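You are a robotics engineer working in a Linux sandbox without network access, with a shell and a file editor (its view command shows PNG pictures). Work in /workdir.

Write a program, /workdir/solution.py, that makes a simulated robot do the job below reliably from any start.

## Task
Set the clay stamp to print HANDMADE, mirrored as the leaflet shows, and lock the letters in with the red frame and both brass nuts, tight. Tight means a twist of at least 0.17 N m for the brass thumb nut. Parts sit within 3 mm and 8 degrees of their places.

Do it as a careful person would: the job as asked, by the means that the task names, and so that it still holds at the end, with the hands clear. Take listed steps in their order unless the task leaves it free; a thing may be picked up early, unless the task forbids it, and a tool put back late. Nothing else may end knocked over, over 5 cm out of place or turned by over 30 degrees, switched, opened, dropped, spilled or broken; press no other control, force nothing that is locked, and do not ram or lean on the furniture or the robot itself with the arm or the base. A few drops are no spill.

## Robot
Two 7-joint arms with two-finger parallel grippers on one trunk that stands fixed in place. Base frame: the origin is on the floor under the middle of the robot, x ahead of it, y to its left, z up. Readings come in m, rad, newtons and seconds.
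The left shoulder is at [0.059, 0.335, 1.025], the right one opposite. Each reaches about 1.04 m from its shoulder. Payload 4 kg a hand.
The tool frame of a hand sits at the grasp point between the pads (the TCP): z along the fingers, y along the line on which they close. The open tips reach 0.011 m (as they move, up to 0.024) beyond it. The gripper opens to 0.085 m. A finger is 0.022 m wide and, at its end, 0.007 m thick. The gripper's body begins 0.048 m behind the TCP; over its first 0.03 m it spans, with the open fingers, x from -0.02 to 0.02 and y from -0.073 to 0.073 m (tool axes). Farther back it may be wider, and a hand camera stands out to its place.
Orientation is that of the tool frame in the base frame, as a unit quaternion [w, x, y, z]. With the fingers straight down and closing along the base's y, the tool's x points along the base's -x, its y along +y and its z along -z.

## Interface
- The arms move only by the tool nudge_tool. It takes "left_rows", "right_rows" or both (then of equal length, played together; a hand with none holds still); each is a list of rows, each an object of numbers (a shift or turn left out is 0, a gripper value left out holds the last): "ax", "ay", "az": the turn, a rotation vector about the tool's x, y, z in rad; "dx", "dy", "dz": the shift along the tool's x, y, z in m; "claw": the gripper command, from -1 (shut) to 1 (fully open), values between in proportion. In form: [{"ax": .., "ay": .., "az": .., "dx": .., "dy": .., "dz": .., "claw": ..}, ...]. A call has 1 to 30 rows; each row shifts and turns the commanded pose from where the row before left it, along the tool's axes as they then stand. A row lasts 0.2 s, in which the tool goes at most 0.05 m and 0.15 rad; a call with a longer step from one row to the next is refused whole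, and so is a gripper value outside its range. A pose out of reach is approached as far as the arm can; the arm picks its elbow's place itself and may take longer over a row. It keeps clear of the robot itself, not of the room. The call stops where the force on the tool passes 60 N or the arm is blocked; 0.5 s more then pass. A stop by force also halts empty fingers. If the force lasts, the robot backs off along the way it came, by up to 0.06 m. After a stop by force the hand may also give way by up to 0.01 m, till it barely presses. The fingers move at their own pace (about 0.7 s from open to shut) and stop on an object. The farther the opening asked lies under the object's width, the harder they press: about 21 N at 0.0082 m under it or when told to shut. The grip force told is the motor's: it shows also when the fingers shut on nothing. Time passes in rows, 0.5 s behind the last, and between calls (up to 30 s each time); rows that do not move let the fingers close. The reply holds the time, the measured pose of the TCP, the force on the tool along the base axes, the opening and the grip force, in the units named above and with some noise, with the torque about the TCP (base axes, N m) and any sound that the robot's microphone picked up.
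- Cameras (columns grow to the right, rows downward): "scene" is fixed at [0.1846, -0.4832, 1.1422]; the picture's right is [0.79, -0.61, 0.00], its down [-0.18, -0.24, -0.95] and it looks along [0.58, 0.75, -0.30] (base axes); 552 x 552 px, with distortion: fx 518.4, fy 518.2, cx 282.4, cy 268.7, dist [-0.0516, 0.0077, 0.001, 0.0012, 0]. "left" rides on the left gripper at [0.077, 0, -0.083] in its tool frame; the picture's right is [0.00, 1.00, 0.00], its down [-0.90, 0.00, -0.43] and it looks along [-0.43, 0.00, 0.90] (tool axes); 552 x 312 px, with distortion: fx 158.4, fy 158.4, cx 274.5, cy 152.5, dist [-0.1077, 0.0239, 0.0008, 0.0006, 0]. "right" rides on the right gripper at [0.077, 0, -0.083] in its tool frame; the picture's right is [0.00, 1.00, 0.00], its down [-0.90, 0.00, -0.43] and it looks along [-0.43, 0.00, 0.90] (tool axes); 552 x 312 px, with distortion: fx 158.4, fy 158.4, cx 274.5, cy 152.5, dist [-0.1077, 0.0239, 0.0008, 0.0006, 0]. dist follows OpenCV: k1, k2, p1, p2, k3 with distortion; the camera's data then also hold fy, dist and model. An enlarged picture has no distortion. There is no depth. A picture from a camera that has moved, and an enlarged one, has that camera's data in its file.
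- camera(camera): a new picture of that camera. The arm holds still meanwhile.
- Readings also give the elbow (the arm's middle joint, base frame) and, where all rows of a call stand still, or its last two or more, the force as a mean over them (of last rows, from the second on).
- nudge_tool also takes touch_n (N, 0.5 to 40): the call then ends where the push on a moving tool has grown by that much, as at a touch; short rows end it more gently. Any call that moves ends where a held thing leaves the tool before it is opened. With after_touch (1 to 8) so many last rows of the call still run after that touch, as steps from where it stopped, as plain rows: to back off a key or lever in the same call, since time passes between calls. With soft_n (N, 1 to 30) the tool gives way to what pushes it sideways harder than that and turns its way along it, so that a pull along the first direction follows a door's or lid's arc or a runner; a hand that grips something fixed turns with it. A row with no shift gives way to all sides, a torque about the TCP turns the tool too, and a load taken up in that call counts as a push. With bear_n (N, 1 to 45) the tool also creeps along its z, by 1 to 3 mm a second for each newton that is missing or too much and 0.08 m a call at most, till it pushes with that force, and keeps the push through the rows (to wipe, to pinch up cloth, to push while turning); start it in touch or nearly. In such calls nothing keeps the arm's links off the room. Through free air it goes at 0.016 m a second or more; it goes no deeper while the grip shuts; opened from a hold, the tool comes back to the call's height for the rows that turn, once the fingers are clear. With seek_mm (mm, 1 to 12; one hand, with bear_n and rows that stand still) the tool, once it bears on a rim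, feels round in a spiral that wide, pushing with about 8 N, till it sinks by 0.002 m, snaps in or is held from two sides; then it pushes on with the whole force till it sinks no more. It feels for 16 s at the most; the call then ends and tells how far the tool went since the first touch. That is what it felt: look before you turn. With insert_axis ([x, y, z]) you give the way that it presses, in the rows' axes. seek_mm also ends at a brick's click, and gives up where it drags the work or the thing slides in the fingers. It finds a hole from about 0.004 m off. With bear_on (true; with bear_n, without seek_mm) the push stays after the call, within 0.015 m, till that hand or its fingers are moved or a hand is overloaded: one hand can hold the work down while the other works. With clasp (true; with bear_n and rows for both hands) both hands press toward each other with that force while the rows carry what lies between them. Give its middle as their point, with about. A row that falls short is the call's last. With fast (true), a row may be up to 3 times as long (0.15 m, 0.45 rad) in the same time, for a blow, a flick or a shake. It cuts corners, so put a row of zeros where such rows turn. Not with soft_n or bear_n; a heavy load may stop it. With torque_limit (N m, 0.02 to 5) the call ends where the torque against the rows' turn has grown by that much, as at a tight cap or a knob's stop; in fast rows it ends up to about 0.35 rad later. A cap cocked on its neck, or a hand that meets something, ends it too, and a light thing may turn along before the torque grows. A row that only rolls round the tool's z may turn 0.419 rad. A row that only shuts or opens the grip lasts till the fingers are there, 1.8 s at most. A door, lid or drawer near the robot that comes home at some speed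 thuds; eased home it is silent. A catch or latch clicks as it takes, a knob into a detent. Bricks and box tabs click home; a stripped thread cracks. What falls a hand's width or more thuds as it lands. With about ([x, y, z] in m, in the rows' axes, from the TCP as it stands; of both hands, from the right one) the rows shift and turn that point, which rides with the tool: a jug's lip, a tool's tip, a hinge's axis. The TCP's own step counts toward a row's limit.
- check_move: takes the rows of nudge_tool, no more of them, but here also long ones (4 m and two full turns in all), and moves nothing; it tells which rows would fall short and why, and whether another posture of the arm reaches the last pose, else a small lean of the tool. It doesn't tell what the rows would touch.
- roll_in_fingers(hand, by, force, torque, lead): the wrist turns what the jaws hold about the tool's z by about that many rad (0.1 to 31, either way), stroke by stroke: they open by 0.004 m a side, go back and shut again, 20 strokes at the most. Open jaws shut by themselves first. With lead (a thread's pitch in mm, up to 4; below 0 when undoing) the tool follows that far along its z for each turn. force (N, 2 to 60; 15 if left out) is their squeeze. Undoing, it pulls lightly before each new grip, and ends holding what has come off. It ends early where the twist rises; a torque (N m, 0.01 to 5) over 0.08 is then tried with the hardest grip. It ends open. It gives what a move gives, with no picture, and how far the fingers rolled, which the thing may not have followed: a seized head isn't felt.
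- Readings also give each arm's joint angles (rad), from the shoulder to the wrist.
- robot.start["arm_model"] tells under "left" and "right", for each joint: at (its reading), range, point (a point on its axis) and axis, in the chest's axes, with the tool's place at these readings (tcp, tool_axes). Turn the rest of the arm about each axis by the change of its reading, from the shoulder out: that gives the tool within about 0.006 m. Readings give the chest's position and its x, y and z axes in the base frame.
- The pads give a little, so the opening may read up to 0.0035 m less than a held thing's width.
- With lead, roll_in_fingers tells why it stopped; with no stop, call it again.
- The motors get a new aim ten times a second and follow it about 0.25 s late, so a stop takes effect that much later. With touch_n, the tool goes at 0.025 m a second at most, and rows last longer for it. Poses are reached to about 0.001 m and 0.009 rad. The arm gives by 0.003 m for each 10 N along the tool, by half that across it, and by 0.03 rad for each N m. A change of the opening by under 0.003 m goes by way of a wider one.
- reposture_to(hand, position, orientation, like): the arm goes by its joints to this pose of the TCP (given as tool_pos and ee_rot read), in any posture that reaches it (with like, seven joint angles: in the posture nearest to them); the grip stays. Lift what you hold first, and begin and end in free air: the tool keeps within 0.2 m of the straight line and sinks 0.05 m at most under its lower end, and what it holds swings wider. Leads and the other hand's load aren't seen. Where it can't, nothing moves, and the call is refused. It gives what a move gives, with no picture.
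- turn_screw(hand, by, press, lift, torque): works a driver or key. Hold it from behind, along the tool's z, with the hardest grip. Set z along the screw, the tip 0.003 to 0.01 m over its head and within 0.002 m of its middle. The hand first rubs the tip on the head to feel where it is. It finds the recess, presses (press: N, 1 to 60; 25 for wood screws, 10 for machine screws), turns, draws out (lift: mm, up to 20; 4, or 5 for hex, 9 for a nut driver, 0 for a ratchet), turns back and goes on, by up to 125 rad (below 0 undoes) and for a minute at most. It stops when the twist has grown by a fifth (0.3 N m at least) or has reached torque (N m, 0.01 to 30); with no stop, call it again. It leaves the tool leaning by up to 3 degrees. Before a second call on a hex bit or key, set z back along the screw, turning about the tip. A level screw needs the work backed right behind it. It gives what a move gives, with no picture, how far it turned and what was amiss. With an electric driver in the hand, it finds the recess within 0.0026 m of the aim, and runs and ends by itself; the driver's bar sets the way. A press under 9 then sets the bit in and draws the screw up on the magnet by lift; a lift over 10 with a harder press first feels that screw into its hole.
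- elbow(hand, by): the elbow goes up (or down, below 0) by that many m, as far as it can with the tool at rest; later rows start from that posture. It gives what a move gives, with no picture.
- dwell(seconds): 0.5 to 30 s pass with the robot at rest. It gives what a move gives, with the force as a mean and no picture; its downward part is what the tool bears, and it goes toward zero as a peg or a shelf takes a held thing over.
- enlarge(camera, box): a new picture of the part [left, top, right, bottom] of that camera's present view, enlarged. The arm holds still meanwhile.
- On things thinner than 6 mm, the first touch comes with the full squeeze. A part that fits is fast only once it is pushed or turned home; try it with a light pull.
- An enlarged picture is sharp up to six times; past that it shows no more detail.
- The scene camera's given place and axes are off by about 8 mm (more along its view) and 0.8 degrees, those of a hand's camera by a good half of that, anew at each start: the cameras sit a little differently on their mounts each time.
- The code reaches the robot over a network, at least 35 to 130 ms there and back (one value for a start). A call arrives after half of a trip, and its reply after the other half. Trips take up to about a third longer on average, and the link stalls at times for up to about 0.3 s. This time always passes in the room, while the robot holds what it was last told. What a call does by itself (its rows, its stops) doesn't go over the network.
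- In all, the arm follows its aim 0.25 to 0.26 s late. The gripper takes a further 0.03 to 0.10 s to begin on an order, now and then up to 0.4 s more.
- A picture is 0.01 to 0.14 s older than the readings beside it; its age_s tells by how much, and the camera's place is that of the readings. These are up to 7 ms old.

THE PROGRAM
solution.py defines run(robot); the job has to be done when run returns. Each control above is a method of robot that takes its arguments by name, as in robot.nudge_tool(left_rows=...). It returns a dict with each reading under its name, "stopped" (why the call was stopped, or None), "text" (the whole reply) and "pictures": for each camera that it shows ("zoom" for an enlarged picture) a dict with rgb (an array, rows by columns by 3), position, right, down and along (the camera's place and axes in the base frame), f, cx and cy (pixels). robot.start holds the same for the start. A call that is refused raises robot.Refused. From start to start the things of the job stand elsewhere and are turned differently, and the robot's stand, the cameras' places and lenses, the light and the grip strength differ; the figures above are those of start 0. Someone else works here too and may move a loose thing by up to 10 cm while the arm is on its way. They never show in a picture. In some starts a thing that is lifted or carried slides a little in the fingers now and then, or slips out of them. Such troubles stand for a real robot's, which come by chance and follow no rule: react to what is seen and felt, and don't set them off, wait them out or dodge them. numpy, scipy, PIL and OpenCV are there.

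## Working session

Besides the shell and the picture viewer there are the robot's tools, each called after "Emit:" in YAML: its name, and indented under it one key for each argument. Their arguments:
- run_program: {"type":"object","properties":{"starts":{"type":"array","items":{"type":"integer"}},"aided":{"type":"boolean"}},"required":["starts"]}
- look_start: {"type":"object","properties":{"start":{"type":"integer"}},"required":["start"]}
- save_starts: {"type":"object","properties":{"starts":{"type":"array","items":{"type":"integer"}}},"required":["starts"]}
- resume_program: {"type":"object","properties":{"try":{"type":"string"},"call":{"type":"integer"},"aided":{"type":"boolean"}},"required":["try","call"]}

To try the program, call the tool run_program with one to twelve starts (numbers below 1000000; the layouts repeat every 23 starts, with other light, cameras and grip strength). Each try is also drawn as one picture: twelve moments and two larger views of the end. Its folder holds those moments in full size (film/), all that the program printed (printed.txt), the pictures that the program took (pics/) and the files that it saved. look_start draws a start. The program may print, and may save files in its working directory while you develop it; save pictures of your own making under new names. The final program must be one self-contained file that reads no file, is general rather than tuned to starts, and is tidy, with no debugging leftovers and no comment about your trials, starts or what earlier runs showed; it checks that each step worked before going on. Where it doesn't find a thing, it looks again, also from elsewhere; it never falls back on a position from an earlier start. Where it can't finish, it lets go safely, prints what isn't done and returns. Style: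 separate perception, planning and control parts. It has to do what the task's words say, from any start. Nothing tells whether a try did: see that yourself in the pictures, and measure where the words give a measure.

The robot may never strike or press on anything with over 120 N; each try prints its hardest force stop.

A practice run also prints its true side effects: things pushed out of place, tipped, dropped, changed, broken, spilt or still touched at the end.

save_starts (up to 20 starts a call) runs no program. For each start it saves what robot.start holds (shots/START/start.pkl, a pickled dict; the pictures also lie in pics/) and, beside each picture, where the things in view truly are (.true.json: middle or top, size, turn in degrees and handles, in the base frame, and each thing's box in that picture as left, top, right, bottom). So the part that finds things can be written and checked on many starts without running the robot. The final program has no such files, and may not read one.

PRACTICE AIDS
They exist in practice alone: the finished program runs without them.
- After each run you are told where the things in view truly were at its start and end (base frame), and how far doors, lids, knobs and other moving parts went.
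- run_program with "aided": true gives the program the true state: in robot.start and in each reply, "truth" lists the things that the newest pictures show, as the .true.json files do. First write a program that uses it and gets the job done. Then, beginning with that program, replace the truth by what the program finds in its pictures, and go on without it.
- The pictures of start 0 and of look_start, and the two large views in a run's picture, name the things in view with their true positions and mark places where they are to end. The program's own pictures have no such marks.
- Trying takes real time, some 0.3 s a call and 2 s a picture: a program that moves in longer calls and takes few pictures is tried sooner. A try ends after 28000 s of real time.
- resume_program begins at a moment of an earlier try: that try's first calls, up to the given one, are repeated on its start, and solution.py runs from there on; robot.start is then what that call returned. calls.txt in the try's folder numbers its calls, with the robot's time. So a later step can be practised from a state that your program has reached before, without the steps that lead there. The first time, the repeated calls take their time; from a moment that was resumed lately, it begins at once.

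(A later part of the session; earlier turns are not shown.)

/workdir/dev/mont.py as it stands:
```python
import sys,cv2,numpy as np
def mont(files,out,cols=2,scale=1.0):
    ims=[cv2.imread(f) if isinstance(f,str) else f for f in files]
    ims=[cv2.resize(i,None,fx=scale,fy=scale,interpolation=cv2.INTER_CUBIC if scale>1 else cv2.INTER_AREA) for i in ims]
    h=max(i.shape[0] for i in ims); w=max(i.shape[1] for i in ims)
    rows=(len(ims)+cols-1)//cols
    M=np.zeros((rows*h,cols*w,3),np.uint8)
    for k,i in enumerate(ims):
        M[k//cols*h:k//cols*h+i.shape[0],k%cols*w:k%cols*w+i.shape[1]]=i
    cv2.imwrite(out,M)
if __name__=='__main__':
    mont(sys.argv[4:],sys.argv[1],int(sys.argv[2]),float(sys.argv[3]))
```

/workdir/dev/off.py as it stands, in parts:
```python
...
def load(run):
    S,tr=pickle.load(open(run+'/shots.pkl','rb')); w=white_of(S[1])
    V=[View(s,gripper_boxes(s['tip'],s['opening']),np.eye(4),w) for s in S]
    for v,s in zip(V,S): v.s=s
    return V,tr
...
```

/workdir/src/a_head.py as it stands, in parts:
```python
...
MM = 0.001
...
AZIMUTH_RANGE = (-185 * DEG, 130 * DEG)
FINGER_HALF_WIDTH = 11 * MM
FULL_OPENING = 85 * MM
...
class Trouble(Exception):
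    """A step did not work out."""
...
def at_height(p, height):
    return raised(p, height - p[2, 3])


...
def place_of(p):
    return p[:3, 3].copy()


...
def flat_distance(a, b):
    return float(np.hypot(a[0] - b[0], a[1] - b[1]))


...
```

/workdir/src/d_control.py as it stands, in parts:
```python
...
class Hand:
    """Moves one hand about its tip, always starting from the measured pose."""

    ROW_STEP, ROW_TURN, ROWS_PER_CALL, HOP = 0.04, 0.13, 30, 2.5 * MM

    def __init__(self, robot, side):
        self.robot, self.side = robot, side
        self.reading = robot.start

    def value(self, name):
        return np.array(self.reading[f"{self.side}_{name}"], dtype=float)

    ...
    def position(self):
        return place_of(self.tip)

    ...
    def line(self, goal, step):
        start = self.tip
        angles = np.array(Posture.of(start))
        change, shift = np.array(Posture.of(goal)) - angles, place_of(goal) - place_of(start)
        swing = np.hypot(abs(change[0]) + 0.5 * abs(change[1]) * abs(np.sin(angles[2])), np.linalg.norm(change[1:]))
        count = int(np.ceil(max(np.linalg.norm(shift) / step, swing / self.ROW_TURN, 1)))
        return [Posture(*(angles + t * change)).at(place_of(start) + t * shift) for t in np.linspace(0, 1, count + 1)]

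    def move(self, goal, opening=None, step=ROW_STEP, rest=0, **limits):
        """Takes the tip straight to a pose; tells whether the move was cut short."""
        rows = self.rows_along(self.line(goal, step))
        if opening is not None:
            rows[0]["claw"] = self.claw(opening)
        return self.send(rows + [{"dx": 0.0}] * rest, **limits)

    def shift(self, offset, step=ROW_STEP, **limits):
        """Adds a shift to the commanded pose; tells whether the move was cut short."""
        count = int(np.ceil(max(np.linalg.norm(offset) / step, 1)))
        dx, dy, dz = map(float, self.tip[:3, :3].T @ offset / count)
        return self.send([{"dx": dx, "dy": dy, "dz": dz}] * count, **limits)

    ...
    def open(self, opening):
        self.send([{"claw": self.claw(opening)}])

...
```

```bash
cd /workdir; cat src/e_looking.py src/f_job.py dev/hook.py dev/build.py
```

```text
# ---------------------------------------------------------------- perception: looking for things

class Lookout:
    """Moves the camera about to find and measure the things, and keeps the scene up to date."""

    PLACES = [(0.60, 0.10), (0.76, 0.10), (0.60, -0.08), (0.76, -0.08), (0.60, 0.24), (0.76, 0.24)]
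    WORK_AREA = np.array([[0.47, -0.28], [0.95, 0.40]])
    HALF_TURN = np.arange(-180, 0, 2) * DEG

    def __init__(self, hand, camera, scene, planner):
        self.hand, self.camera, self.scene, self.planner = hand, camera, scene, planner

    def go_over(self, point, height, postures=(), **options):
        """Puts the camera straight above the point, in the first posture that reaches."""
        away = np.arctan2(*(point - self.planner.shoulder)[1::-1])
        postures = [*postures, Posture(away, CAMERA_TILT), Posture(away, 40 * DEG)]
        tip = self.planner.viewpoint(point, height, self.camera.mount, postures)
        travel(self.hand, tip, self.scene.table + TRAVEL_HEIGHT, rest=2, **options)

    def wide_view(self, place, azimuth=0.0, height=0.29):
        middle = np.r_[place, self.scene.table]
        ahead = turn(z=azimuth) @ [1, 0, 0]
        self.go_over(middle - 0.02 * ahead, height, [Posture(azimuth, CAMERA_TILT)])
        return self.camera.snap([middle - 0.12 * ahead, middle + 0.18 * ahead])

    def wide_views(self, near):
        """Views of the table, nearest to a point first, then once more from other sides."""
        places = sorted(self.PLACES, key=lambda place: flat_distance(place, near))
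        for azimuth, height in ((0.0, 0.29), (-40 * DEG, 0.24)):
            for place in places:
                yield self.wide_view(place, azimuth, height)

    def sight(self, view, model, height, cell, yaws, least, count=1):
        """The poses in a wide view at which the model fits well."""
        low, high = np.maximum(self.WORK_AREA[0], view.eye[:2] - 0.28), np.minimum(self.WORK_AREA[1], view.eye[:2] + 0.28)
        found = spot(view, model, pose([*(low + high) / 2, self.scene.table + height]), (high - low) / 2, cell, yaws, count)
        return [refine([view], model, p, LYING_FLAT, 2 * MM).pose for score, p in found if score > least]

    def search(self, name, near, find):
        for view in self.wide_views(near):
            found = find(view)
            if found:
                return found
        raise Trouble(f"the {name} is nowhere to be seen")

    def sight_tray(self, view):
        return self.sight(view, tray_model(), 0, 2 * MM, self.HALF_TURN, 0.6)

    def sight_holder(self, view):
        return self.sight(view, holder_model(self.scene.letters_set), 0, MM, self.HALF_TURN, 0.5)

    def sight_frame(self, view):
        return self.sight(view, frame_model(), REST_HEIGHT, 1.5 * MM, self.HALF_TURN, 0.65)

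    def sight_nuts(self, view):
        return self.sight(view, nut_model(), 0, MM, [0.0], 0.55, count=2)

    def sight_blocks(self, view):
        """Notes the loose blocks in a view, and forgets those that are no longer there."""
        scene = self.scene
        level = scene.table + TRAY_FLOOR
        found = []
        for block in read_blocks(view, view.eye, (0.26, 0.26), level):
            top = apply(block.pose, [0, 0, BLOCK_HEIGHT])
            floor = scene.floor_at(top)
            place = top + (top - view.eye) * (floor - level) / (top - view.eye)[2]
            if all(flat_distance(place, place_of(scene.set_block(i))) > 10 * MM for i in scene.letters_set):
                found.append(Block(block.letter, level_pose([*place[:2], floor], yaw_of(block.pose))))
        corners = [[x, y, BLOCK_HEIGHT] for x in (-0.012, 0.012) for y in (-0.012, 0.012)]
        scene.blocks = [block for block in scene.blocks if not view.sees(apply(block.pose, corners)).all()]
        for block in found:
            scene.note_block(block)
        return found

    def calibrate(self):
        """Finds the camera's error on its mount and the table's height from the letters on the tray."""
        scene, camera = self.scene, self.camera
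        middle = apply(scene.tray, [0, 0, TRAY_FLOOR + BLOCK_HEIGHT])
        views = []
        for along, azimuth, lean, distance in CALIBRATION_VIEWS:
            point = middle + along * scene.tray[:3, 0]
            posture = Posture(azimuth * DEG, lean * DEG)
            eye = posture.at([0, 0, 0]) @ camera.mount
            tip = posture.at(point - distance * eye[:3, 2] - place_of(eye))
            if self.planner.reaches(tip, rise=0):
                travel(self.hand, tip, scene.table + TRAVEL_HEIGHT, rest=2, opening=FULL_OPENING)
                views.append(camera.snap(point, 0.36 * distance))
        error, floor, scatter, used = calibrate_mount(views, middle, scene.table + TRAY_FLOOR, camera.mount_error)
        if used < 5 or scatter > 0.4 * MM:
            raise Trouble("the camera could not be calibrated")
        camera.mount_error, scene.table = error, floor - TRAY_FLOOR

    def survey(self):
        """Finds the tray, calibrates over it, and then finds the rest."""
        scene = self.scene
        scene.tray, = self.search("tray", self.PLACES[0], self.sight_tray)
        self.calibrate()
        self.survey_tray()
        scene.holder, = self.search("holder", self.PLACES[1], self.survey_parts)

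    def survey_tray(self):
        scene = self.scene
        scene.tray, = self.search("tray", place_of(scene.tray), self.sight_tray)
        self.go_over(place_of(scene.tray), 0.26, [Posture(0, CAMERA_TILT)], opening=FULL_OPENING)
        for side in (-1, 1):
            self.sight_blocks(self.camera.snap(apply(scene.tray, [side * 0.055, 0, BLOCK_HEIGHT]), 0.065))

    def survey_parts(self, view):
        self.scene.nuts = self.sight_nuts(view) or self.scene.nuts
        self.scene.frame, = self.sight_frame(view) or [self.scene.frame]
        return self.sight_holder(view)

    def inspect_block(self, block, postures):
        """The block as seen from straight above, or None if it is not there."""
        top = apply(block.pose, [0, 0, BLOCK_HEIGHT])
        self.go_over(top, 0.155, postures, opening=0.05)
        view = self.camera.snap(top, 0.04)
        self.scene.forget_block(block)
        for seen in self.sight_blocks(view):
            if seen.letter == block.letter and flat_distance(place_of(seen.pose), top) < 8 * MM:
                return Block(seen.letter, refine([view], glyph_model(seen.letter), seen.pose, LYING_FLAT, MM).pose)
        return None

    def find_block(self, letter):
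        """A loose block with the letter, freshly measured."""
        scene = self.scene

        def wanted(view=None):
            if view is not None:
                self.sight_blocks(view)
            return [block for block in scene.blocks if block.letter == letter]

        near = place_of(scene.tray)
        for _ in range(4):
            block = min(wanted() or self.search(f"letter {letter}", near, wanted), key=lambda b: b.pose[1, 3])
            near = place_of(block.pose)
            facing = Posture.of(Posture(yaw_of(self.readable(block).pose)).at(near))._replace(lean=CAMERA_TILT)
            seen = self.inspect_block(block, [facing])
            if seen:
                return self.readable(seen)
        raise Trouble(f"the letter {letter} could not be made out")

    def readable(self, block):
        """A letter that reads the same upside down is taken the way that needs less turning."""
        if block.letter in SAME_UPSIDE_DOWN and abs(wrap(yaw_of(block.pose) - yaw_of(self.scene.holder))) > np.pi / 2:
            return Block(block.letter, block.pose @ level_pose([0, 0, 0], np.pi))
        return block

    def measure_pocket(self, view, index, blockers):
        """Corrects the holder's pose about an empty pocket; tells whether the pocket was found."""
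        scene = self.scene
        blockers = [*blockers, *(block_box(scene.set_block(i)) for i in scene.letters_set)]
        pocket = pocket_pose(index)
        model = moved_model(holder_model(scene.letters_set), inverse(pocket))
        (_, rough), = spot(view, [o for o in model if abs(o.points[:, 0].mean()) < 0.045], scene.holder @ pocket,
                           5 * MM, 0.5 * MM, np.arange(-2, 2.1) * DEG)
        own = moved_model(pockets_model([index]), inverse(pocket))
        fit = refine([view], own, rough, LYING_FLAT, MM, blockers)
        if fit.agreement < 0.7 or fit.count < 22:
            return False
        scene.holder = fit.pose @ inverse(pocket)
        return True

    def measure_held(self, model, hold, freedom=LYING_FLAT, view=None):
        """The fit of a held thing, with its pose given in the tip's frame."""
        points = np.concatenate([outline.points for outline in model])
        view = view or self.camera.snap(apply(self.hand.tip @ hold, points), 7 * MM)
        tip = self.camera.tip_at(view)
        (_, rough), = spot(view, model, tip @ hold, 5 * MM, 0.4 * MM, np.arange(-9, 10, 3) * DEG)
        fit = refine([view], model, refine([view], model, rough, LYING_FLAT, MM).pose, freedom, MM)
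        return fit._replace(pose=inverse(tip) @ fit.pose)


# ---------------------------------------------------------------- control: the job

def travel(hand, goal, safe_height, **options):
    """Goes to a pose without sweeping low over the table."""
    low = min(hand.position[2], goal[2, 3]) < safe_height - 3 * MM
    if low and flat_distance(hand.position, place_of(goal)) > 5 * MM:
        if hand.position[2] < safe_height - 3 * MM:
            stopped_short(hand, hand.move(at_height(hand.tip, safe_height), step=0.015))
        if goal[2, 3] < safe_height - 3 * MM:
            stopped_short(hand, hand.move(at_height(goal, safe_height), **options))
    stopped_short(hand, hand.move(goal, **options))


def stopped_short(hand, stopped):
    if stopped:
        raise Trouble(f"a move was cut short ({hand.reading['stopped']})")


Load = namedtuple("Load", "model hold look width")


class Job:
    CARRY_STEP = 0.02

    def __init__(self, robot):
        self.robot = robot
        self.hand = Hand(robot, "left")
        self.camera = Camera(robot, self.hand)
        self.scene = Scene()
        shoulder = np.array(robot.start["chest position"]) + SHOULDER_ON_CHEST @ np.array(robot.start["chest axes"])
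        self.planner = Planner(self.scene, shoulder)
        self.lookout = Lookout(self.hand, self.camera, self.scene, self.planner)
        self.load = None

    @property
    def safe_height(self):
        return self.scene.table + TRAVEL_HEIGHT

    def prepare(self):
        Hand(self.robot, "right").move(Posture(-np.pi).at(PARKING_PLACE))
        self.lookout.survey()

    # -- picking up and putting down

    def pick(self, grasp, model, target):
        """Grips the thing at the target pose and measures how it sits in the fingers."""
        hand = self.hand
        travel(hand, at_height(grasp.tip, self.safe_height), self.safe_height, opening=grasp.opening)
        hand.settle(at_height(grasp.tip, self.safe_height), 1.5 * MM, 3 * MM)
        if hand.move(raised(grasp.tip, 2 * MM), step=5 * MM, touch_n=4):
            raise Trouble("the fingers met something on the way down")
        hand.move(grasp.tip)
        hand.settle(grasp.tip, 0.7 * MM, 0.7 * MM, tries=8)
        if abs(hand.shut() - grasp.width) > 3 * MM:
            hand.open(grasp.opening)
            raise Trouble("the fingers did not close on the part")
        centred = pose(place_of(target), level_pose([0, 0, 0], yaw_of(target))[:3, :3])
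        guess = inverse(hand.tip) @ centred
        guess[1, 3] = 0
        view = self.camera.snap(apply(hand.tip @ guess, model[0].points), 7 * MM)
        fit = self.lookout.measure_held(model, guess, view=view)
        if fit.agreement < 0.7:
            hand.open(grasp.opening)
            raise Trouble("the part does not sit properly in the fingers")
        look = self.lookout.measure_held(model, fit.pose, AT_ANY_HEIGHT, view).pose
        self.load = Load(model, fit.pose, look, hand.opening)
        print("  hold", (1e3 * place_of(inverse(guess) @ fit.pose)).round(2), "dz", round(1e3 * (inverse(fit.pose) @ look)[2, 3], 2))  # DEV

    def slide(self, view=None):
        """How far the load has moved in the fingers since it was gripped, along its own axes."""
        if abs(self.hand.opening - self.load.width) > 3 * MM:
            raise Trouble("the part has slipped out")
        fit = self.lookout.measure_held(self.load.model, self.load.hold, AT_ANY_HEIGHT, view)
        moved = place_of(inverse(self.load.look) @ fit.pose)
        print("  slide", (1e3 * moved).round(2), round(fit.agreement, 2))  # DEV
        return moved if fit.agreement > 0.6 else np.full(3, np.inf)

    def tip_for(self, goal):
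        return goal @ inverse(self.load.hold)

    def release(self, play=3.5 * MM):
        hand = self.hand
        hand.open(self.load.width + 2 * play)
        self.load = None
        hand.shift((self.safe_height - hand.position[2]) * UP, step=0.012)

    def stand_down(self, goal):
        hand = self.hand
        travel(hand, raised(self.tip_for(goal), 8 * MM), self.safe_height, step=self.CARRY_STEP)
        hand.shift(-14 * MM * UP, step=1.5 * MM, touch_n=2)
        self.release(6 * MM)

    # -- the letters

    def fetch_block(self, index):
        """Picks up the block for a pocket, first standing it elsewhere if it cannot be gripped as needed."""
        scene, letter = self.scene, WORD[index]
        for _ in range(3):
            block = self.lookout.find_block(letter)
            grasp = self.planner.grasp_for_pocket(block.pose, index)
            scene.forget_block(block)
            if grasp:
                return self.pick(grasp, glyph_model(letter), block.pose)
            goal = self.planner.free_spot(place_of(block.pose))
            grasp = self.planner.grasp_to_move(block.pose, goal)
            if not grasp:
                break
            self.pick(grasp, glyph_model(letter), block.pose)
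            self.stand_down(goal)
            scene.note_block(Block(letter, goal))
        raise Trouble(f"there is no way to grip the letter {letter}")

    def look_at_pocket(self, index):
        hand, scene, lookout = self.hand, self.scene, self.lookout
        for _ in range(3):
            rim = raised(scene.holder @ pocket_pose(index), POCKET_SIZE[2])
            tip = at_height(self.tip_for(rim), self.safe_height)
            eye = place_of(tip @ self.camera.mount)
            travel(hand, pose([*(place_of(rim) - eye)[:2], 0]) @ tip, self.safe_height, step=self.CARRY_STEP, rest=2)
            view = self.camera.snap(place_of(rim), 0.034)
            if lookout.measure_pocket(view, index, [block_box(hand.tip @ self.load.hold)]):
                return
            scene.holder, = lookout.search("holder", place_of(scene.holder), lookout.sight_holder)
        raise Trouble("the pocket could not be made out")

    def insert_block(self, index):
        hand, scene = self.hand, self.scene
        rim = raised(scene.holder @ pocket_pose(index), POCKET_SIZE[2])
        travel(hand, self.tip_for(rim @ pose([-3 * MM, 0, 6 * MM])), self.safe_height, step=0.01)
        for nudge in POKES:
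            level = self.tip_for(rim @ pose([*nudge, 0]))
            hand.move(raised(level, 2.5 * MM), rest=1)
            moved = self.slide()
            if np.linalg.norm(moved * [1, 1, 0.4]) > 0.5 * MM:
                raise Trouble("the block has slid in the fingers")
            hand.move(raised(level, 1.2 * MM))
            hand.settle(raised(level, 1.2 * MM), 0.3 * MM, 0.6 * MM)
            print("  hover", (1e3 * (hand.position - place_of(level))).round(2), end=" ")  # DEV
            hand.shift(-4 * MM * UP)
            print("step", (1e3 * (hand.position - place_of(level))).round(2), hand.value("ft_force"), end=" ")  # DEV
            if hand.position[2] < level[2, 3] - 1.5 * MM or hand.value("ft_force")[2] < 2.5:
                hand.shift((level[2, 3] - POCKET_SIZE[2] - 2.5 * MM - hand.position[2]) * UP, step=MM, touch_n=3)
            print("end", (1e3 * (hand.position - place_of(level))).round(2), hand.value("ft_force"))  # DEV
            if hand.position[2] < level[2, 3] - 3 * MM:
                return
            hand.shift(4 * MM * UP)
        raise Trouble("the block would not go into its pocket")

    def check_letter(self, index):
        scene = self.scene
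        pocket = scene.holder @ pocket_pose(index)
        top = apply(pocket, [0, 0, BLOCK_HEIGHT])
        self.lookout.go_over(top, 0.155, [Posture(yaw_of(scene.holder), CAMERA_TILT)])
        view, model = self.camera.snap(top, 0.025), glyph_model(WORD[index])
        (_, rough), = spot(view, model, pocket, 4 * MM, 0.4 * MM)
        fit = refine([view], model, rough, AT_ANY_HEIGHT, MM)
        off = place_of(inverse(pocket) @ fit.pose)
        print("  check", (1e3 * off).round(2), round(wrap(yaw_of(fit.pose) - yaw_of(pocket)) / DEG, 1), round(fit.agreement, 2))  # DEV
        if fit.agreement < 0.7 or np.hypot(*off[:2]) > 2.5 * MM or abs(off[2]) > 3.5 * MM:
            raise Trouble("the block does not sit in its pocket")
        scene.letters_set[index] = inverse(scene.holder) @ at_height(fit.pose, pocket[2, 3])

    def set_letter(self, index):
        self.fetch_block(index)
        self.look_at_pocket(index)
        self.insert_block(index)
        self.release()
        self.check_letter(index)

    def recover(self):
        """Gets the hand empty and clear after a step went wrong."""
        hand = self.hand
        if self.load and hand.opening > 5 * MM:
            goal = self.planner.free_spot(hand.position)
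            self.stand_down(goal)
            self.lookout.survey_tray()
        self.load = None
        hand.move(at_height(hand.tip, max(self.safe_height, hand.position[2])), step=0.012)

    def attempt(self, name, step, *arguments):
        for _ in range(4):
            try:
                step(*arguments)
                print(f"{name}: done at {self.hand.reading['time_s']:.0f} s")
                return
            except Trouble as trouble:
                print(f"{name}: {trouble}")
                self.recover()
        raise Trouble(f"{name} failed")


def run(robot):
    job = Job(robot)
    try:
        job.prepare()
        print("mount", (1e3 * np.r_[place_of(job.camera.mount_error), rotation_vector(job.camera.mount_error[:3, :3])]).round(1), "table", round(job.scene.table, 4), "".join(b.letter for b in job.scene.blocks))  # DEV
        for index, letter in enumerate(WORD):
            job.attempt(f"letter {index + 1} ({letter})", job.set_letter, index)
    except Trouble as trouble:
        print(f"Not done: {trouble}")

import pickle as _pk, traceback as _tb
_SHOTS=[]; _snap=Camera.snap; _run=run; _JOB=[]; _ji=Job.__init__
def _snap2(self,*a,**k):
    import inspect
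    rob=self.robot
    class W:
        def enlarge(s,**kw):
            r=rob.enlarge(**kw); s.r=r; return r
    self.robot=w=W()
    try: v=_snap(self,*a,**k)
    finally: self.robot=rob
    z=dict(w.r['pictures']['zoom']); z['rgb']=cv2.imencode('.png',z['rgb'])[1]
    _SHOTS.append(dict(z,tag=inspect.stack()[1].function,tip=self.hand.tip,opening=self.hand.opening,t=self.hand.reading['time_s'],error=self.mount_error,white=self.white,truth=w.r.get('truth')))
    return v
Camera.snap=_snap2
def _ji2(self,robot): _ji(self,robot); _JOB.append(self)
Job.__init__=_ji2
_STATES=[]; _att=Job.attempt
def _att2(self,name,*a):
    _STATES.append((name,self.hand.reading['time_s'],_pk.dumps((self.scene.__dict__|{'blocks':[tuple(b) for b in self.scene.blocks]},self.camera.mounts,self.camera.mount_error,self.camera.white))))
    return _att(self,name,*a)
Job.attempt=_att2
def run(robot):
    try: _run(robot)
    except Exception: print(_tb.format_exc()[-900:])
    j=_JOB[0]
    _STATES.append(('end',j.hand.reading['time_s'],_pk.dumps((j.scene.__dict__|{'blocks':[tuple(b) for b in j.scene.blocks]},j.camera.mounts,j.camera.mount_error,j.camera.white))))
    _pk.dump(_SHOTS,open('shots.pkl','wb')); _pk.dump(_STATES,open('states.pkl','wb'))
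import sys,re
parts=['a_head','b_perception','e_looking','c_planning','d_control','f_job']
s=''.join(open(f'/workdir/src/{p}.py').read() for p in parts)
if 'final' in sys.argv:
    s=''.join(l for l in s.splitlines(True) if '# DEV' not in l)
else:
    s+=open('/workdir/dev/hook.py').read()
    for a in sys.argv[1:]: s+=open(a).read()
open('/workdir/solution.py','w').write(s)
compile(s,'solution.py','exec')
```

```bash
cd /workdir; ls runs/014_start4; cat runs/014_start4/calls.txt | cut -c1-300; cat runs/014_start4/printed.txt; cat dev/off.py; cat dev/reach.py | head -60
```

```text
calls.txt
film
film.png
pics
printed.txt
shots.pkl
solution.py
states.pkl
1 1.9 s nudge_tool
2 8.0 s nudge_tool
3 8.1 s enlarge
4 10.7 s nudge_tool
5 10.8 s enlarge
6 12.6 s nudge_tool
7 12.7 s enlarge
8 15.7 s nudge_tool
9 15.8 s enlarge
10 19.1 s nudge_tool
11 19.2 s enlarge
12 22.3 s nudge_tool
13 22.4 s enlarge
14 26.1 s nudge_tool
Not done: a move was cut short (stopped in row 12 (left hand): the arm was blocked (upper arm on something outside); the commanded pose is now the measured one)
import sys,pickle,time
sys.path.insert(0,'/workdir/dev')
from mont import mont
for f in ('a_head','b_perception'): exec(open(f'/workdir/src/{f}.py').read())
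np.set_printoptions(linewidth=200,suppress=True,precision=2)
def load(run):
    S,tr=pickle.load(open(run+'/shots.pkl','rb')); w=white_of(S[1])
    V=[View(s,gripper_boxes(s['tip'],s['opening']),np.eye(4),w) for s in S]
    for v,s in zip(V,S): v.s=s
    return V,tr
def draw(v,items,k=2):
    im=cv2.resize(v.s['rgb'][...,::-1],None,fx=k,fy=k,interpolation=cv2.INTER_CUBIC)
    for model,p in items:
        for o in model:
            P,_=silhouette(o,p,v.eye); s=v.sees(P)
            for q,ok in zip((v.project(P)+.5)*k-.5,s):
                if abs(q).max()<1e4: cv2.circle(im,tuple(q.round().astype(int)),1,(0,255,0) if ok else (255,0,0),-1)
    return im
def tw(p): return np.r_[place_of(p),rotation_vector(p[:3,:3])]*1e3
def tp(t,z): return level_pose(np.r_[t['centre'][:2],z],t['yaw']*DEG)
def err(p,q): return np.r_[(place_of(p)-place_of(q))*1e3,wrap(yaw_of(p)-yaw_of(q))/DEG]
import json,numpy as np,sys
sys.path.insert(0,'dev')
from base import *
LAY=[]
for s in range(23):
    th={}
    for ss in (s,s+23):
      for c in ['scene','left','right']:
        try: t=json.load(open(f'shots/{ss}/pics/000_{c}.true.json'))['things']
        except: continue
        for x in t:
            if 'size' in x: th[x['name']+(str(x['centre'][1]>0.1) if 'nut' in x['name'] else '')]=x
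    LAY.append(th)
SH={'l':np.array([0.0593,0.335,1.025]),'r':np.array([0.0593,-0.335,1.025])}
def dist(side,tip,R): return np.linalg.norm(tip-R[:,2]*(0.3095+0.022)-SH[side])
if __name__=='__main__':
  for s,th in enumerate(LAY):
    F=np.array(th['clamp frame']['centre']); fy=D(th['clamp frame']['yaw']); H=np.array(th['type holder']['centre']); hy=D(th['type holder']['yaw'])
    out=[]
    for side,flip in (('l',0),('r',np.pi)):
      for maxlean in (15,30,45):
        best=None
        for roll in range(0,35):
            for lean in range(0,maxlean+1,5):
                sg=-1 if flip else 1
                R1=toolR(fy+flip,D(lean),sg*D(roll)); R2=toolR(hy+flip,D(lean),sg*D(roll))
                if max(dist(side,F,R1),dist(side,F+[0,0,.03],R1),dist(side,H,R2),dist(side,H+[0,0,.03],R2))<0.729: best=(roll,lean);break
            if best: break
        out.append(best)
    st=[H+Rz(hy)@[k*.112,0,0.01] for k in (1,-1)]
    print(s,F[:2],np.degrees(fy).round(),out,'studs',[[round(np.linalg.norm((p-SH[a])[:2]),3) for a in 'lr'] for p in st])
```

View /workdir/runs/014_start4/film.png

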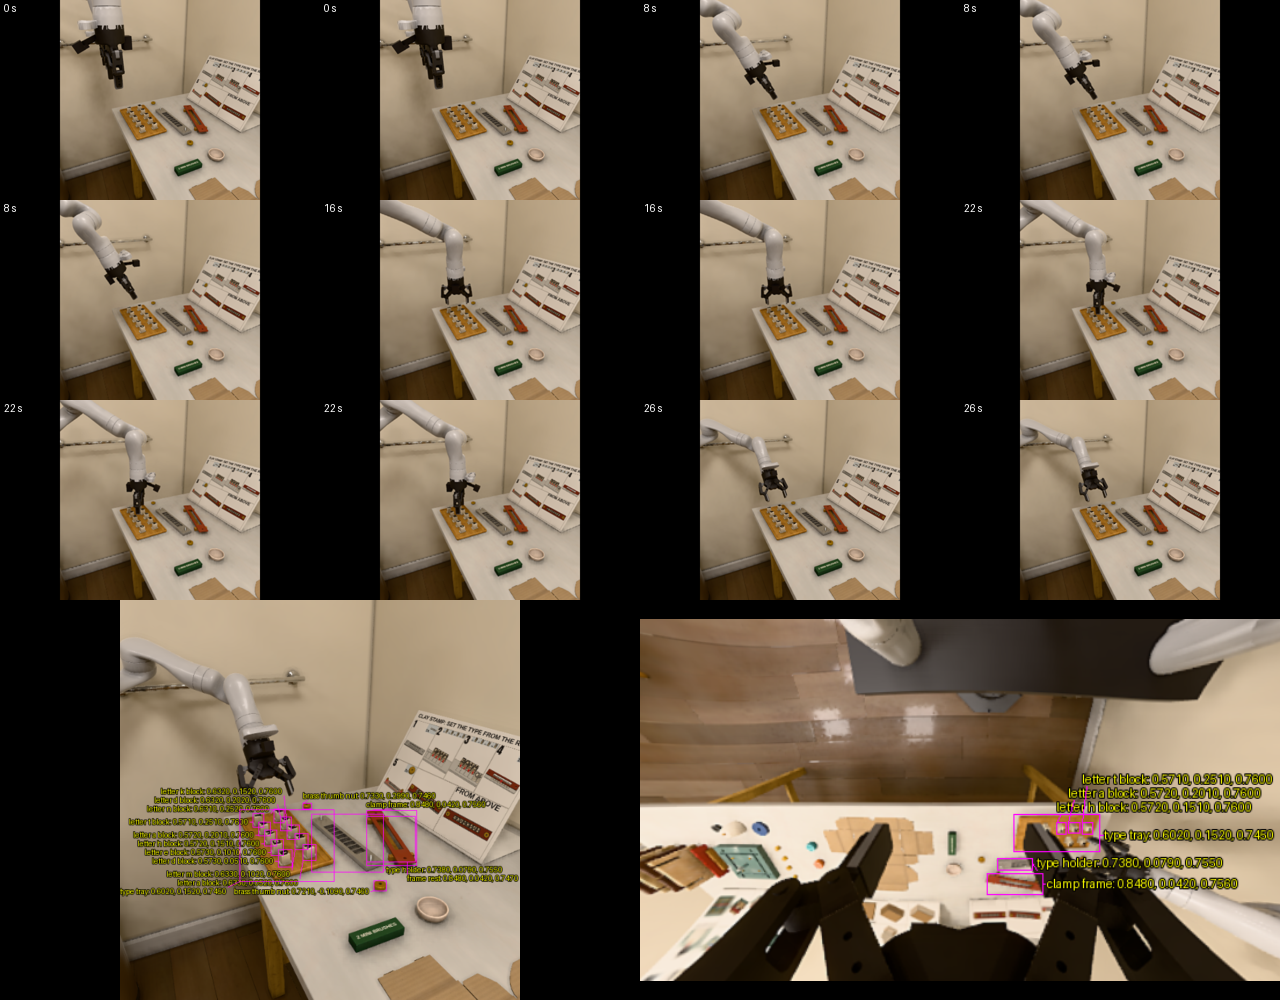

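```bash
cd /workdir; cat > solution.py <<'E'
import numpy as np
def run(robot):
    s=robot.start
    print({k:v for k,v in s.items() if k.startswith('left')})
    print(list(s.keys()))
    r=robot.camera(camera='scene')
    r=robot.elbow(hand='left',by=0.05)
    print(r['text'])
    r=robot.elbow(hand='left',by=0.1)
    print(r['text'])
    r=robot.camera(camera='scene')
E
python3 - <<'E'
import pickle,json
s=pickle.load(open('/workdir/shots/4/start.pkl','rb'))
print(json.dumps(s['arm_model']['left'],default=str))
print({k:v for k,v in s.items() if k.startswith('left') or k.startswith('chest')})
E
cat dev/base.py | head -80
```

```text
{"at": [-0.68906, 0.63303, -1.25629, 1.57568, 0.61069, 1.38125, 2.51327], "range": [[-3.05433, 3.05433], [-2.19911, 2.19911], [-3.05433, 3.05433], [0.03491, 2.53073], [-3.05433, 3.05433], [-2.04204, 2.04204], [-3.05433, 3.05433]], "point": [[0.06, 0.33, -0.1284], [0.0566, 0.3341, 0.0], [0.1486, 0.4182, 0.1696], [0.2421, 0.4927, 0.3428], [0.4053, 0.3678, 0.3074], [0.4894, 0.3065, 0.2876], [0.4896, 0.3064, 0.1202]], "axis": [[0.0, 0.0, -1.0], [-0.6359, 0.7718, 0.0], [0.4566, 0.3762, 0.8062], [0.395, 0.7263, -0.5625], [0.7949, -0.5771, -0.187], [0.5876, 0.8091, 0.0009], [0.0017, -0.0001, -1.0]], "slides": [false, false, false, false, false, false, false], "tcp": [0.4898, 0.3063, -0.0219], "tool_axes": [[-1.0, -0.0002, -0.0017], [-0.0002, 1.0, -0.0001], [0.0017, -0.0001, -1.0]]}
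{'left_tool_pos': [0.4896, 0.3064, 1.0028], 'left_ee_rot': [0.001, 0.0, 1.0, 0.0], 'left_ft_force': [-1.2, -0.4, -0.1], 'left_wrist_torque': [0.02, -0.02, 0.01], 'left_gripper_width': 0.0854, 'left_grip_force': 0.0, 'left_joint angles': [-0.689, 0.634, -1.257, 1.576, 0.611, 1.381, 2.513], 'left_elbow': [0.2418, 0.4932, 1.3664], 'chest position': [0.0001, -0.0, 1.0247], 'chest axes': [[1.0, 0.0, 0.0], [0.0, 1.0, 0.0], [0.0, 0.0, 1.0]]}
import numpy as np, cv2, pickle
from scipy.spatial.transform import Rotation as Rot
D=np.radians
def quat_R(q): return Rot.from_quat([q[1],q[2],q[3],q[0]]).as_matrix()
def Rz(a): return Rot.from_rotvec([0,0,a]).as_matrix()
def Ry(a): return Rot.from_rotvec([0,a,0]).as_matrix()
def Rx(a): return Rot.from_rotvec([a,0,0]).as_matrix()
def toolR(a,lean,roll=0.):
    return Rz(a)@Rx(roll)@Ry(-lean)@np.diag([1.,-1.,-1.])
TIP=np.array([0,0,0.024])
def cl(w): return w/0.0425-1
class Arm:
    def __init__(s,robot,side):
        s.r=robot; s.side=side; s.last=robot.start
        s.p=np.array(robot.start[side+'_tool_pos']); s.o=np.array([-np.pi,0,0]); s.verbose=True; s.p=s.p+toolR(*s.o)@TIP
    def meas(s):
        R=quat_R(s.last[s.side+'_ee_rot'])
        return np.array(s.last[s.side+'_tool_pos'])+R@TIP, R
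    def rows(s,p,o,step=0.045,turn=0.13):
        n=max(1,int(np.ceil(np.linalg.norm(p-s.p)/step)),int(np.ceil(np.abs(o-s.o).sum()/turn)))
        out=[]
        for i in range(n):
            Ri=toolR(*(s.o+(o-s.o)*i/n)); Rj=toolR(*(s.o+(o-s.o)*(i+1)/n))
            d=Ri.T@((p-s.p)/n-(Rj-Ri)@TIP); rv=Rot.from_matrix(Ri.T@Rj).as_rotvec()
            out.append(dict(dx=float(d[0]),dy=float(d[1]),dz=float(d[2]),ax=float(rv[0]),ay=float(rv[1]),az=float(rv[2])))
        return out
    def send(s,rows,**kw):
        for i in range(0,len(rows),30):
            s.last=s.r.nudge_tool(**{s.side+'_rows':rows[i:i+30]},**kw)
            if s.last['stopped']: print('stopped',s.last['stopped'][:200]); break
        return s.last
    def report(s,tag=''):
        r=s.last; mp,mR=s.meas()
        extra=[k for k in r if not k.startswith(('left','right','chest','time_s','stopped','text','truth','pictures'))]
        print(s.side[0],tag,s.p.round(4),np.degrees(s.o).round(0),'e',((mp-s.p)*1e3).round(1),'r',(Rot.from_matrix(mR@toolR(*s.o).T).as_rotvec()*1e3).round(0),'t',r['time_s'],'F',r[s.side+'_ft_force'],'T',r[s.side+'_wrist_torque'],'w',r[s.side+'_gripper_width'],r[s.side+'_grip_force'],'z',mp[2],[(k,r[k]) for k in extra])
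    def go(s,p,o=None,claw=None,step=0.045,hold=0,**kw):
        p=np.array(p,float); o=s.o if o is None else np.radians(np.r_[o,0,0][:3])
        rows=s.rows(p,o,step)
        if claw is not None: rows[0]['claw']=claw
        rows+=[{'dx':0.}]*hold
        r=s.send(rows,**kw)
        s.p,s.o=p,o
        if s.verbose: s.report('go')
        if r['stopped']:
            s.p,R=s.meas(); s.o=s.o.copy(); s.o[0]+=(np.arctan2(R[1,1],R[0,1])+np.pi/2-s.o[0]+np.pi)%(2*np.pi)-np.pi
        return r
    def settle(s,P,tol=0.0004,n=8):
        P=np.array(P,float); v=s.verbose; s.verbose=False
        for i in range(n):
            e=P-s.meas()[0]
            if np.hypot(*e[:2])<tol and abs(e[2])<2*tol: break
            s.go(s.p+e*.7)
        s.verbose=v; print('settled',i,((s.meas()[0]-P)*1e3).round(1))
    def claw(s,c):
        r=s.send([{'claw':c}]); s.report('claw'); return r
def proj(pic,P):
    d=np.atleast_2d(P)-pic['position']
    x=d@pic['right'];y=d@pic['down'];z=d@pic['along']
    x=x/z;y=y/z
    if pic.get('dist') is not None:
        k1,k2,p1,p2,k3=pic['dist']; r2=x*x+y*y; g=1+k1*r2+k2*r2*r2+k3*r2**3
        x,y=x*g+2*p1*x*y+p2*(r2+2*x*x), y*g+p1*(r2+2*y*y)+2*p2*x*y
    return np.c_[pic['cx']+pic['f']*x,pic['cy']+pic.get('fy',pic['f'])*y]
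def campic(arm):
    p,R=arm.meas(); c=arm.r.start['pictures'][arm.side]
    s_,c_=np.sin(D(25.5)),np.cos(D(25.5))
    return dict(c,position=p+R@[0.077,0,-0.107],right=R@[0,1,0],down=R@[-c_,0,-s_],along=R@[-s_,0,c_])
SHOTS=[]
def zoom(arm,P,mag,tag=''):
    u,v=proj(campic(arm),P)[0]
    w,h=276/mag,156/mag
    u=np.clip(u,w,552-w); v=np.clip(v,h,312-h)
    r=arm.r.enlarge(camera=arm.side,box=[int(u-w),int(v-h),int(u+w),int(v+h)])
    z=r['pictures']['zoom']
    SHOTS.append(dict(z,tag=tag,tcp=arm.meas(),truth=r.get('truth'),width=arm.last[arm.side+'_gripper_width']))
    return z
def save(): pickle.dump(SHOTS,open('shots.pkl','wb'))
```

Emit:
resume_program:
  try: "014_start4"
  call: 14

```text
start 4: the program ran to its end; ended at 31 s after 4 calls; force stops 0; side effects: none; picture: runs/015_start4/film.png
truly, at the start (base frame, m): type holder middle [0.738, 0.079, 0.755], turned -86.0 degrees; letter h block middle [0.572, 0.151, 0.76], turned -86.0 degrees; letter a block middle [0.572, 0.201, 0.76], turned -93.0 degrees; letter n block middle [0.631, 0.252, 0.76], turned -87.0 degrees; letter d block middle [0.573, 0.051, 0.76], turned 95.0 degrees; letter m block middle [0.633, 0.102, 0.76], turned -91.0 degrees; letter a block middle [0.633, 0.052, 0.76], turned -84.0 degrees; letter d block middle [0.632, 0.202, 0.76], turned 88.0 degrees; letter e block middle [0.573, 0.101, 0.76], turned -92.0 degrees; clamp frame middle [0.848, 0.042, 0.756], turned -106.0 degrees; brass thumb nut middle [0.733, 0.299, 0.746], turned -95.0 degrees; brass thumb nut middle [0.721, -0.109, 0.746], turned -64.0 degrees; letter t block middle [0.571, 0.251, 0.76], turned -94.0 degrees; letter k block middle [0.632, 0.152, 0.76], turned -85.0 degrees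; type tray middle [0.602, 0.152, 0.745], turned -89.0 degrees; brush carton middle [0.64, -0.218, 0.749], turned -2.0 degrees
truly, at the end (base frame, m): type holder middle [0.738, 0.079, 0.755], turned -86.0 degrees; letter h block middle [0.572, 0.151, 0.76], turned -86.0 degrees; letter a block middle [0.572, 0.201, 0.76], turned -93.0 degrees; letter n block middle [0.631, 0.252, 0.76], turned -87.0 degrees; letter d block middle [0.573, 0.051, 0.76], turned 95.0 degrees; letter m block middle [0.633, 0.102, 0.76], turned -91.0 degrees; letter a block middle [0.633, 0.052, 0.76], turned -84.0 degrees; letter d block middle [0.632, 0.202, 0.76], turned 88.0 degrees; letter e block middle [0.573, 0.101, 0.76], turned -92.0 degrees; clamp frame middle [0.848, 0.042, 0.756], turned -106.0 degrees; brass thumb nut middle [0.733, 0.299, 0.746], turned -95.0 degrees; brass thumb nut middle [0.721, -0.109, 0.746], turned -64.0 degrees; letter t block middle [0.571, 0.251, 0.76], turned -94.0 degrees; letter k block middle [0.632, 0.152, 0.76], turned -85.0 degrees; type tray middle [0.602, 0.152, 0.745], turned -89.0 degrees; frame rest middle [0.848, 0.042, 0.747], turned -106.0 degrees
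], 'left_ft_force': [0.5, 1.6, -0.1], 'left_wrist_torque': [-0.01, -0.04, 0.01], 'left_gripper_width': 0.0854, 'left_grip_force': 0.1, 'left_joint angles': [-0.731, 1.264, -1.25, 1.499, 0.546, 0.873, 1.203], 'left_elbow': [0.3527, 0.6058, 1.1593], "left joints allow a turn about the tool's z of": [2.269, -5.411]}
['stopped', 'text', 'time_s', 'left_tool_pos', 'left_ee_rot', 'left_ft_force', 'left_wrist_torque', 'left_gripper_width', 'left_grip_force', 'left_joint angles', 'left_elbow', 'right_tool_pos', 'right_ee_rot', 'right_ft_force', 'right_wrist_torque', 'right_gripper_width', 'right_grip_force', 'right_joint angles', 'right_elbow', "left joints allow a turn about the tool's z of", 'the left upper arm leant on something, up to 53 N', 'chest position', 'chest axes', 'hardest press of base, trunk or arm so far', 'stops so far', 'stopped in row 12 (left hand)', 'pictures', 'arm_model']
time_s: 27.8
left_tool_pos: [0.6045, 0.2098, 0.8436]
left_ee_rot: [0.233, 0.674, -0.649, 0.265]
left_ft_force: [-0.2, -0.1, -0.1]
left_wrist_torque: [0.01, 0.03, -0.01]
left_gripper_width: 0.0854
left_grip_force: 0.1
left_joint angles: [-0.677, 1.141, -1.044, 1.501, 0.253, 0.806, 1.422]
left_elbow: [0.35, 0.5755, 1.2055]
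right_tool_pos: [0.2801, -0.1994, 1.1754]
right_ee_rot: [0.0, 0.0, 1.0, 0.001]
right_ft_force: [0.1, -0.3, -0.2]
right_wrist_torque: [0.0, 0.0, 0.0]
right_gripper_width: 0.0852
right_grip_force: 0.1
right_joint angles: [0.061, -0.134, -0.379, 1.557, -0.051, 1.71, 2.698]
right_elbow: [0.003, -0.3413, 1.4393]
chest position: [0.0001, -0.0, 1.0247]
chest axes: [[1.0, 0.0, 0.0], [0.0, 1.0, 0.0], [0.0, 0.0, 1.0]]
hardest press of base, trunk or arm so far: 51 N
stops so far: 1
time_s: 30.8
left_tool_pos: [0.6045, 0.2099, 0.8437]
left_ee_rot: [0.233, 0.674, -0.649, 0.265]
left_ft_force: [0.0, 0.9, 0.2]
left_wrist_torque: [0.0, 0.0, -0.01]
left_gripper_width: 0.0854
left_grip_force: 0.0
left_joint angles: [-0.234, 0.857, -0.126, 1.524, -0.78, 0.984, 2.199]
left_elbow: [0.3664, 0.4081, 1.3009]
right_tool_pos: [0.2801, -0.1994, 1.1755]
right_ee_rot: [0.0, 0.0, 1.0, 0.0]
right_ft_force: [-0.2, -0.2, -0.4]
right_wrist_torque: [0.01, 0.01, -0.04]
right_gripper_width: 0.0852
right_grip_force: 0.1
right_joint angles: [0.061, -0.134, -0.379, 1.557, -0.051, 1.71, 2.698]
right_elbow: [0.003, -0.3413, 1.4393]
chest position: [0.0001, -0.0, 1.0247]
chest axes: [[1.0, 0.0, 0.0], [0.0, 1.0, 0.0], [0.0, 0.0, 1.0]]
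hardest press of base, trunk or arm so far: 51 N
stops so far: 1
```

```bash
cd /workdir; python3 - <<'E'
import re
p='src/d_control.py'; s=open(p).read()
s=s.replace("ROW_STEP, ROW_TURN, ROWS_PER_CALL, HOP = 0.04, 0.13, 30, 2.5 * MM","ROW_STEP, ROW_TURN, ROWS_PER_CALL, ROWS_PER_LEG, HOP = 0.04, 0.13, 30, 8, 2.5 * MM")
s=s.replace('''    def shift(self, offset''','''    def tuck_elbow(self):
        """Raises an elbow that has swung out toward the wall."""
        if abs(self.value("elbow")[1]) > ELBOW_LIMIT:
            print("  tuck", self.value("elbow"), end=" ")  # DEV
            self.reading = self.robot.elbow(hand=self.side, by=0.2)
            print(self.value("elbow"))  # DEV

    def fly(self, goal, opening=None, step=ROW_STEP, rest=0):
        """Takes the tip to a pose through free air, in legs with an eye on the elbow."""
        path = self.line(goal, step)
        legs = int(np.ceil((len(path) - 1) / self.ROWS_PER_LEG))
        for leg in range(1, legs + 1):
            self.tuck_elbow()
            if self.move(path[leg * (len(path) - 1) // legs], opening, step, rest * (leg == legs)):
                raise Trouble(f"a move was cut short ({self.reading['stopped']})")

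    def shift(self, offset''')
open(p,'w').write(s)
p='src/a_head.py'; s=open(p).read()
s=s.replace("FINGER_HALF_WIDTH =","ELBOW_LIMIT = 0.45\nFINGER_HALF_WIDTH =")
open(p,'w').write(s)
p='src/f_job.py'; s=open(p).read()
a=s.index("    low = min("); b=s.index("Load = namedtuple")
s=s[:a]+'''    if flat_distance(hand.position, place_of(goal)) > 5 * MM:
        if hand.position[2] < safe_height - 3 * MM:
            hand.fly(at_height(hand.tip, safe_height), step=0.015)
        if goal[2, 3] < safe_height - 3 * MM:
            hand.fly(at_height(goal, safe_height), **options)
    hand.fly(goal, **options)


'''+s[b:]
open(p,'w').write(s)
E
cat >> dev/hook.py <<'E'
_send=Hand.send; _EL=[]
def _send2(self,rows,**k):
    r=_send(self,rows,**k)
    if self.side=='left': _EL.append(self.value('elbow')[1])
    return r
Hand.send=_send2
_run3=run
def run(robot):
    _run3(robot); print('max elbow y',max(_EL),'max jump',np.diff(_EL).max().round(3))
E
python3 dev/build.py
```

```text
(no output)
```

Emit:
run_program:
  starts: [4]

```text
start 4: the program ran to its end; ended at 515 s after 441 calls; force stops 0; side effects: none; picture: runs/016_start4/film.png
truly, at the start (base frame, m): type holder middle [0.738, 0.079, 0.755], turned -86.0 degrees; letter h block middle [0.572, 0.151, 0.76], turned -86.0 degrees; letter a block middle [0.572, 0.201, 0.76], turned -93.0 degrees; letter n block middle [0.631, 0.252, 0.76], turned -87.0 degrees; letter d block middle [0.573, 0.051, 0.76], turned 95.0 degrees; letter m block middle [0.633, 0.102, 0.76], turned -91.0 degrees; letter a block middle [0.633, 0.052, 0.76], turned -84.0 degrees; letter d block middle [0.632, 0.202, 0.76], turned 88.0 degrees; letter e block middle [0.573, 0.101, 0.76], turned -92.0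 degrees; clamp frame middle [0.848, 0.042, 0.756], turned -106.0 degrees; brass thumb nut middle [0.733, 0.299, 0.746], turned -95.0 degrees; brass thumb nut middle [0.721, -0.109, 0.746], turned -64.0 degrees; letter t block middle [0.571, 0.251, 0.76], turned -94.0 degrees; letter k block middle [0.632, 0.152, 0.76], turned -85.0 degrees; type tray middle [0.602, 0.152, 0.745], turned -89.0 degrees; brush carton middle [0.64, -0.218, 0.749], turned -2.0 degrees
truly, at the end (base frame, m): type holder middle [0.738, 0.079, 0.755], turned -86.0 degrees; letter h block middle [0.744, 0.013, 0.763], turned -86.0 degrees; letter a block middle [0.572, 0.201, 0.76], turned -93.0 degrees; letter n block middle [0.74, 0.051, 0.763], turned -85.0 degrees; letter d block middle [0.738, 0.069, 0.765], turned -86.0 degrees; letter m block middle [0.633, 0.102, 0.76], turned -91.0 degrees; letter a block middle [0.742, 0.032, 0.763], turned -86.0 degrees; letter d block middle [0.646, 0.05, 0.76], turned -82.0 degrees; letter e block middle [0.573, 0.101, 0.76], turned -92.0 degrees; clamp frame middle [0.848, 0.042, 0.756], turned -106.0 degrees; brass thumb nut middle [0.733, 0.299, 0.746], turned -95.0 degrees; brass thumb nut middle [0.721, -0.109, 0.746], turned -64.0 degrees; letter k block middle [0.632, 0.152, 0.76], turned -85.0 degrees; type tray middle [0.602, 0.152, 0.745], turned -89.0 degrees; letter t block middle [0.571, 0.251, 0.76], turned -94.0 degrees; frame rest middle [0.848, 0.042, 0.747], turned -106.0 degrees
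-0.35 -0.96] [-0.6  0.5  3. ]
  slide [-0.01  0.   -0.05] 0.94
  hover [ 0.21 -0.12  1.53] step [-0.26  0.08 -2.77] [-0.3 -0.3  0.1] end [ 0.21 -0.22 -6.17] [-0.3  1.   1.1]
  check [ 0.4   0.35 -0.67] -0.3 1.0
letter 1 (H): done at 110 s
  hold [-0.65  0.39  0.  ] dz 5.12
  slide [ 0.16 -0.05  1.02] 0.91
  hover [-0.3  -0.23  0.38] step [ 0.15 -0.36 -0.9 ] [-1.5  1.4  3.5] end [ 0.15 -0.36 -0.9 ] [-1.5  1.4  3.5]
  slide [ 0.18 -0.05  1.25] 0.89
letter 2 (A): the block has slid in the fingers
  hold [-0.01 -0.03  0.  ] dz 5.57
  slide [ 0.1  -0.03  0.53] 0.96
  hover [ 0.19 -0.05  1.49] step [ 0.1  -0.13 -2.78] [0.  0.  0.6] end [ 0.3  -0.13 -2.68] [-0.5 -0.4 -1. ]
  slide [-0.03  0.05 -0.35] 0.96
  hover [-0.01 -0.35  1.59] step [ 0.67 -0.22 -0.88] [-1.2 -0.4  2.1] end [-0.01 -0.05 -2.01] [-0.3 -0.2  0.7]
  slide [0.1  0.02 0.45] 0.96
  hover [-0.13 -0.25  1.59] step [ 0.69  0.32 -0.69] [-0.9  0.   3. ] end [ 0.69  0.32 -0.69] [-0.9  0.   3. ]
  slide [0.1  0.01 0.52] 0.96
  hover [-0.06 -0.46  0.29] step [-0.02 -0.39 -0.19] [-0.8  0.1  2.6] end [-0.02 -0.39 -0.19] [-0.8  0.1  2.6]
  slide [0.11 0.01 0.62] 0.98
  hover [-0.17 -0.21  1.29] step [ 0.11 -0.11 -0.81] [-1.3 -0.3  2. ] end [-0.26 -0.17 -1.58] [-0.1 -0.1  0.1]
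  slide [0.12 0.02 0.64] 0.93
  hover [-0.28  0.18  1.35] step [ 0.22  0.18 -3.35] [-0.3 -0.2 -0.7] end [ 0.52  0.28 -6.15] [0.8 0.  1.4]
  check [ 0.  -0.3 -2.9] 0.1 1.0
letter 2 (A): done at 268 s
  hold [ 0.18 -0.05 -0.  ] dz -1.29
  slide [0.02 0.02 0.15] 0.94
  hover [ 0.27 -0.09  1.12] step [ 0.93  0.81 -0.88] [-0.8  0.3  2.1] end [ 0.67  0.71 -0.98] [-0.2 -0.1  1.6]
  slide [0.03 0.03 0.2 ] 0.96
  hover [ 0.08 -0.06  1.  ] step [-0.02 -0.22 -3.01] [ 1.1  0.5 -0.9] end [-0.09  0.27 -6.21] [-0.1 -0.1  2. ]
  check [-0.25 -0.15 -2.4 ] 0.4 1.0
letter 3 (N): done at 316 s
  hold [ 0.45 -0.05  0.  ] dz -0.13
  slide [-0.5  -0.05 -1.58] 1.0
letter 4 (D): the block has slid in the fingers
  hold [ 0.24 -0.04  0.  ] dz -1.54
  slide [0.   0.   0.06] 0.97
  hover [-0.14 -0.03  1.14] step [ 0.36  0.17 -3.46] [-0.1 -0.3  0.1] end [ 0.09  0.34 -5.65] [-0.7 -0.9  1.1]
  check [-0.15  0.33 -3.59] -0.1 1.0
letter 4 (D): the block does not sit in its pocket
  hold [ 0.09 -0.09 -0.  ] dz 0.04
  slide [-0.65  0.2   2.23] 0.95
letter 4 (D): the block has slid in the fingers
  hold [ 0.12 -0.13  0.  ] dz -1.26
  slide [-4.14 -0.11  2.41] 0.9
letter 4 (D): the block has slid in the fingers
Not done: letter 4 (D) failed
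max elbow y 0.5861 max jump 0.203
```

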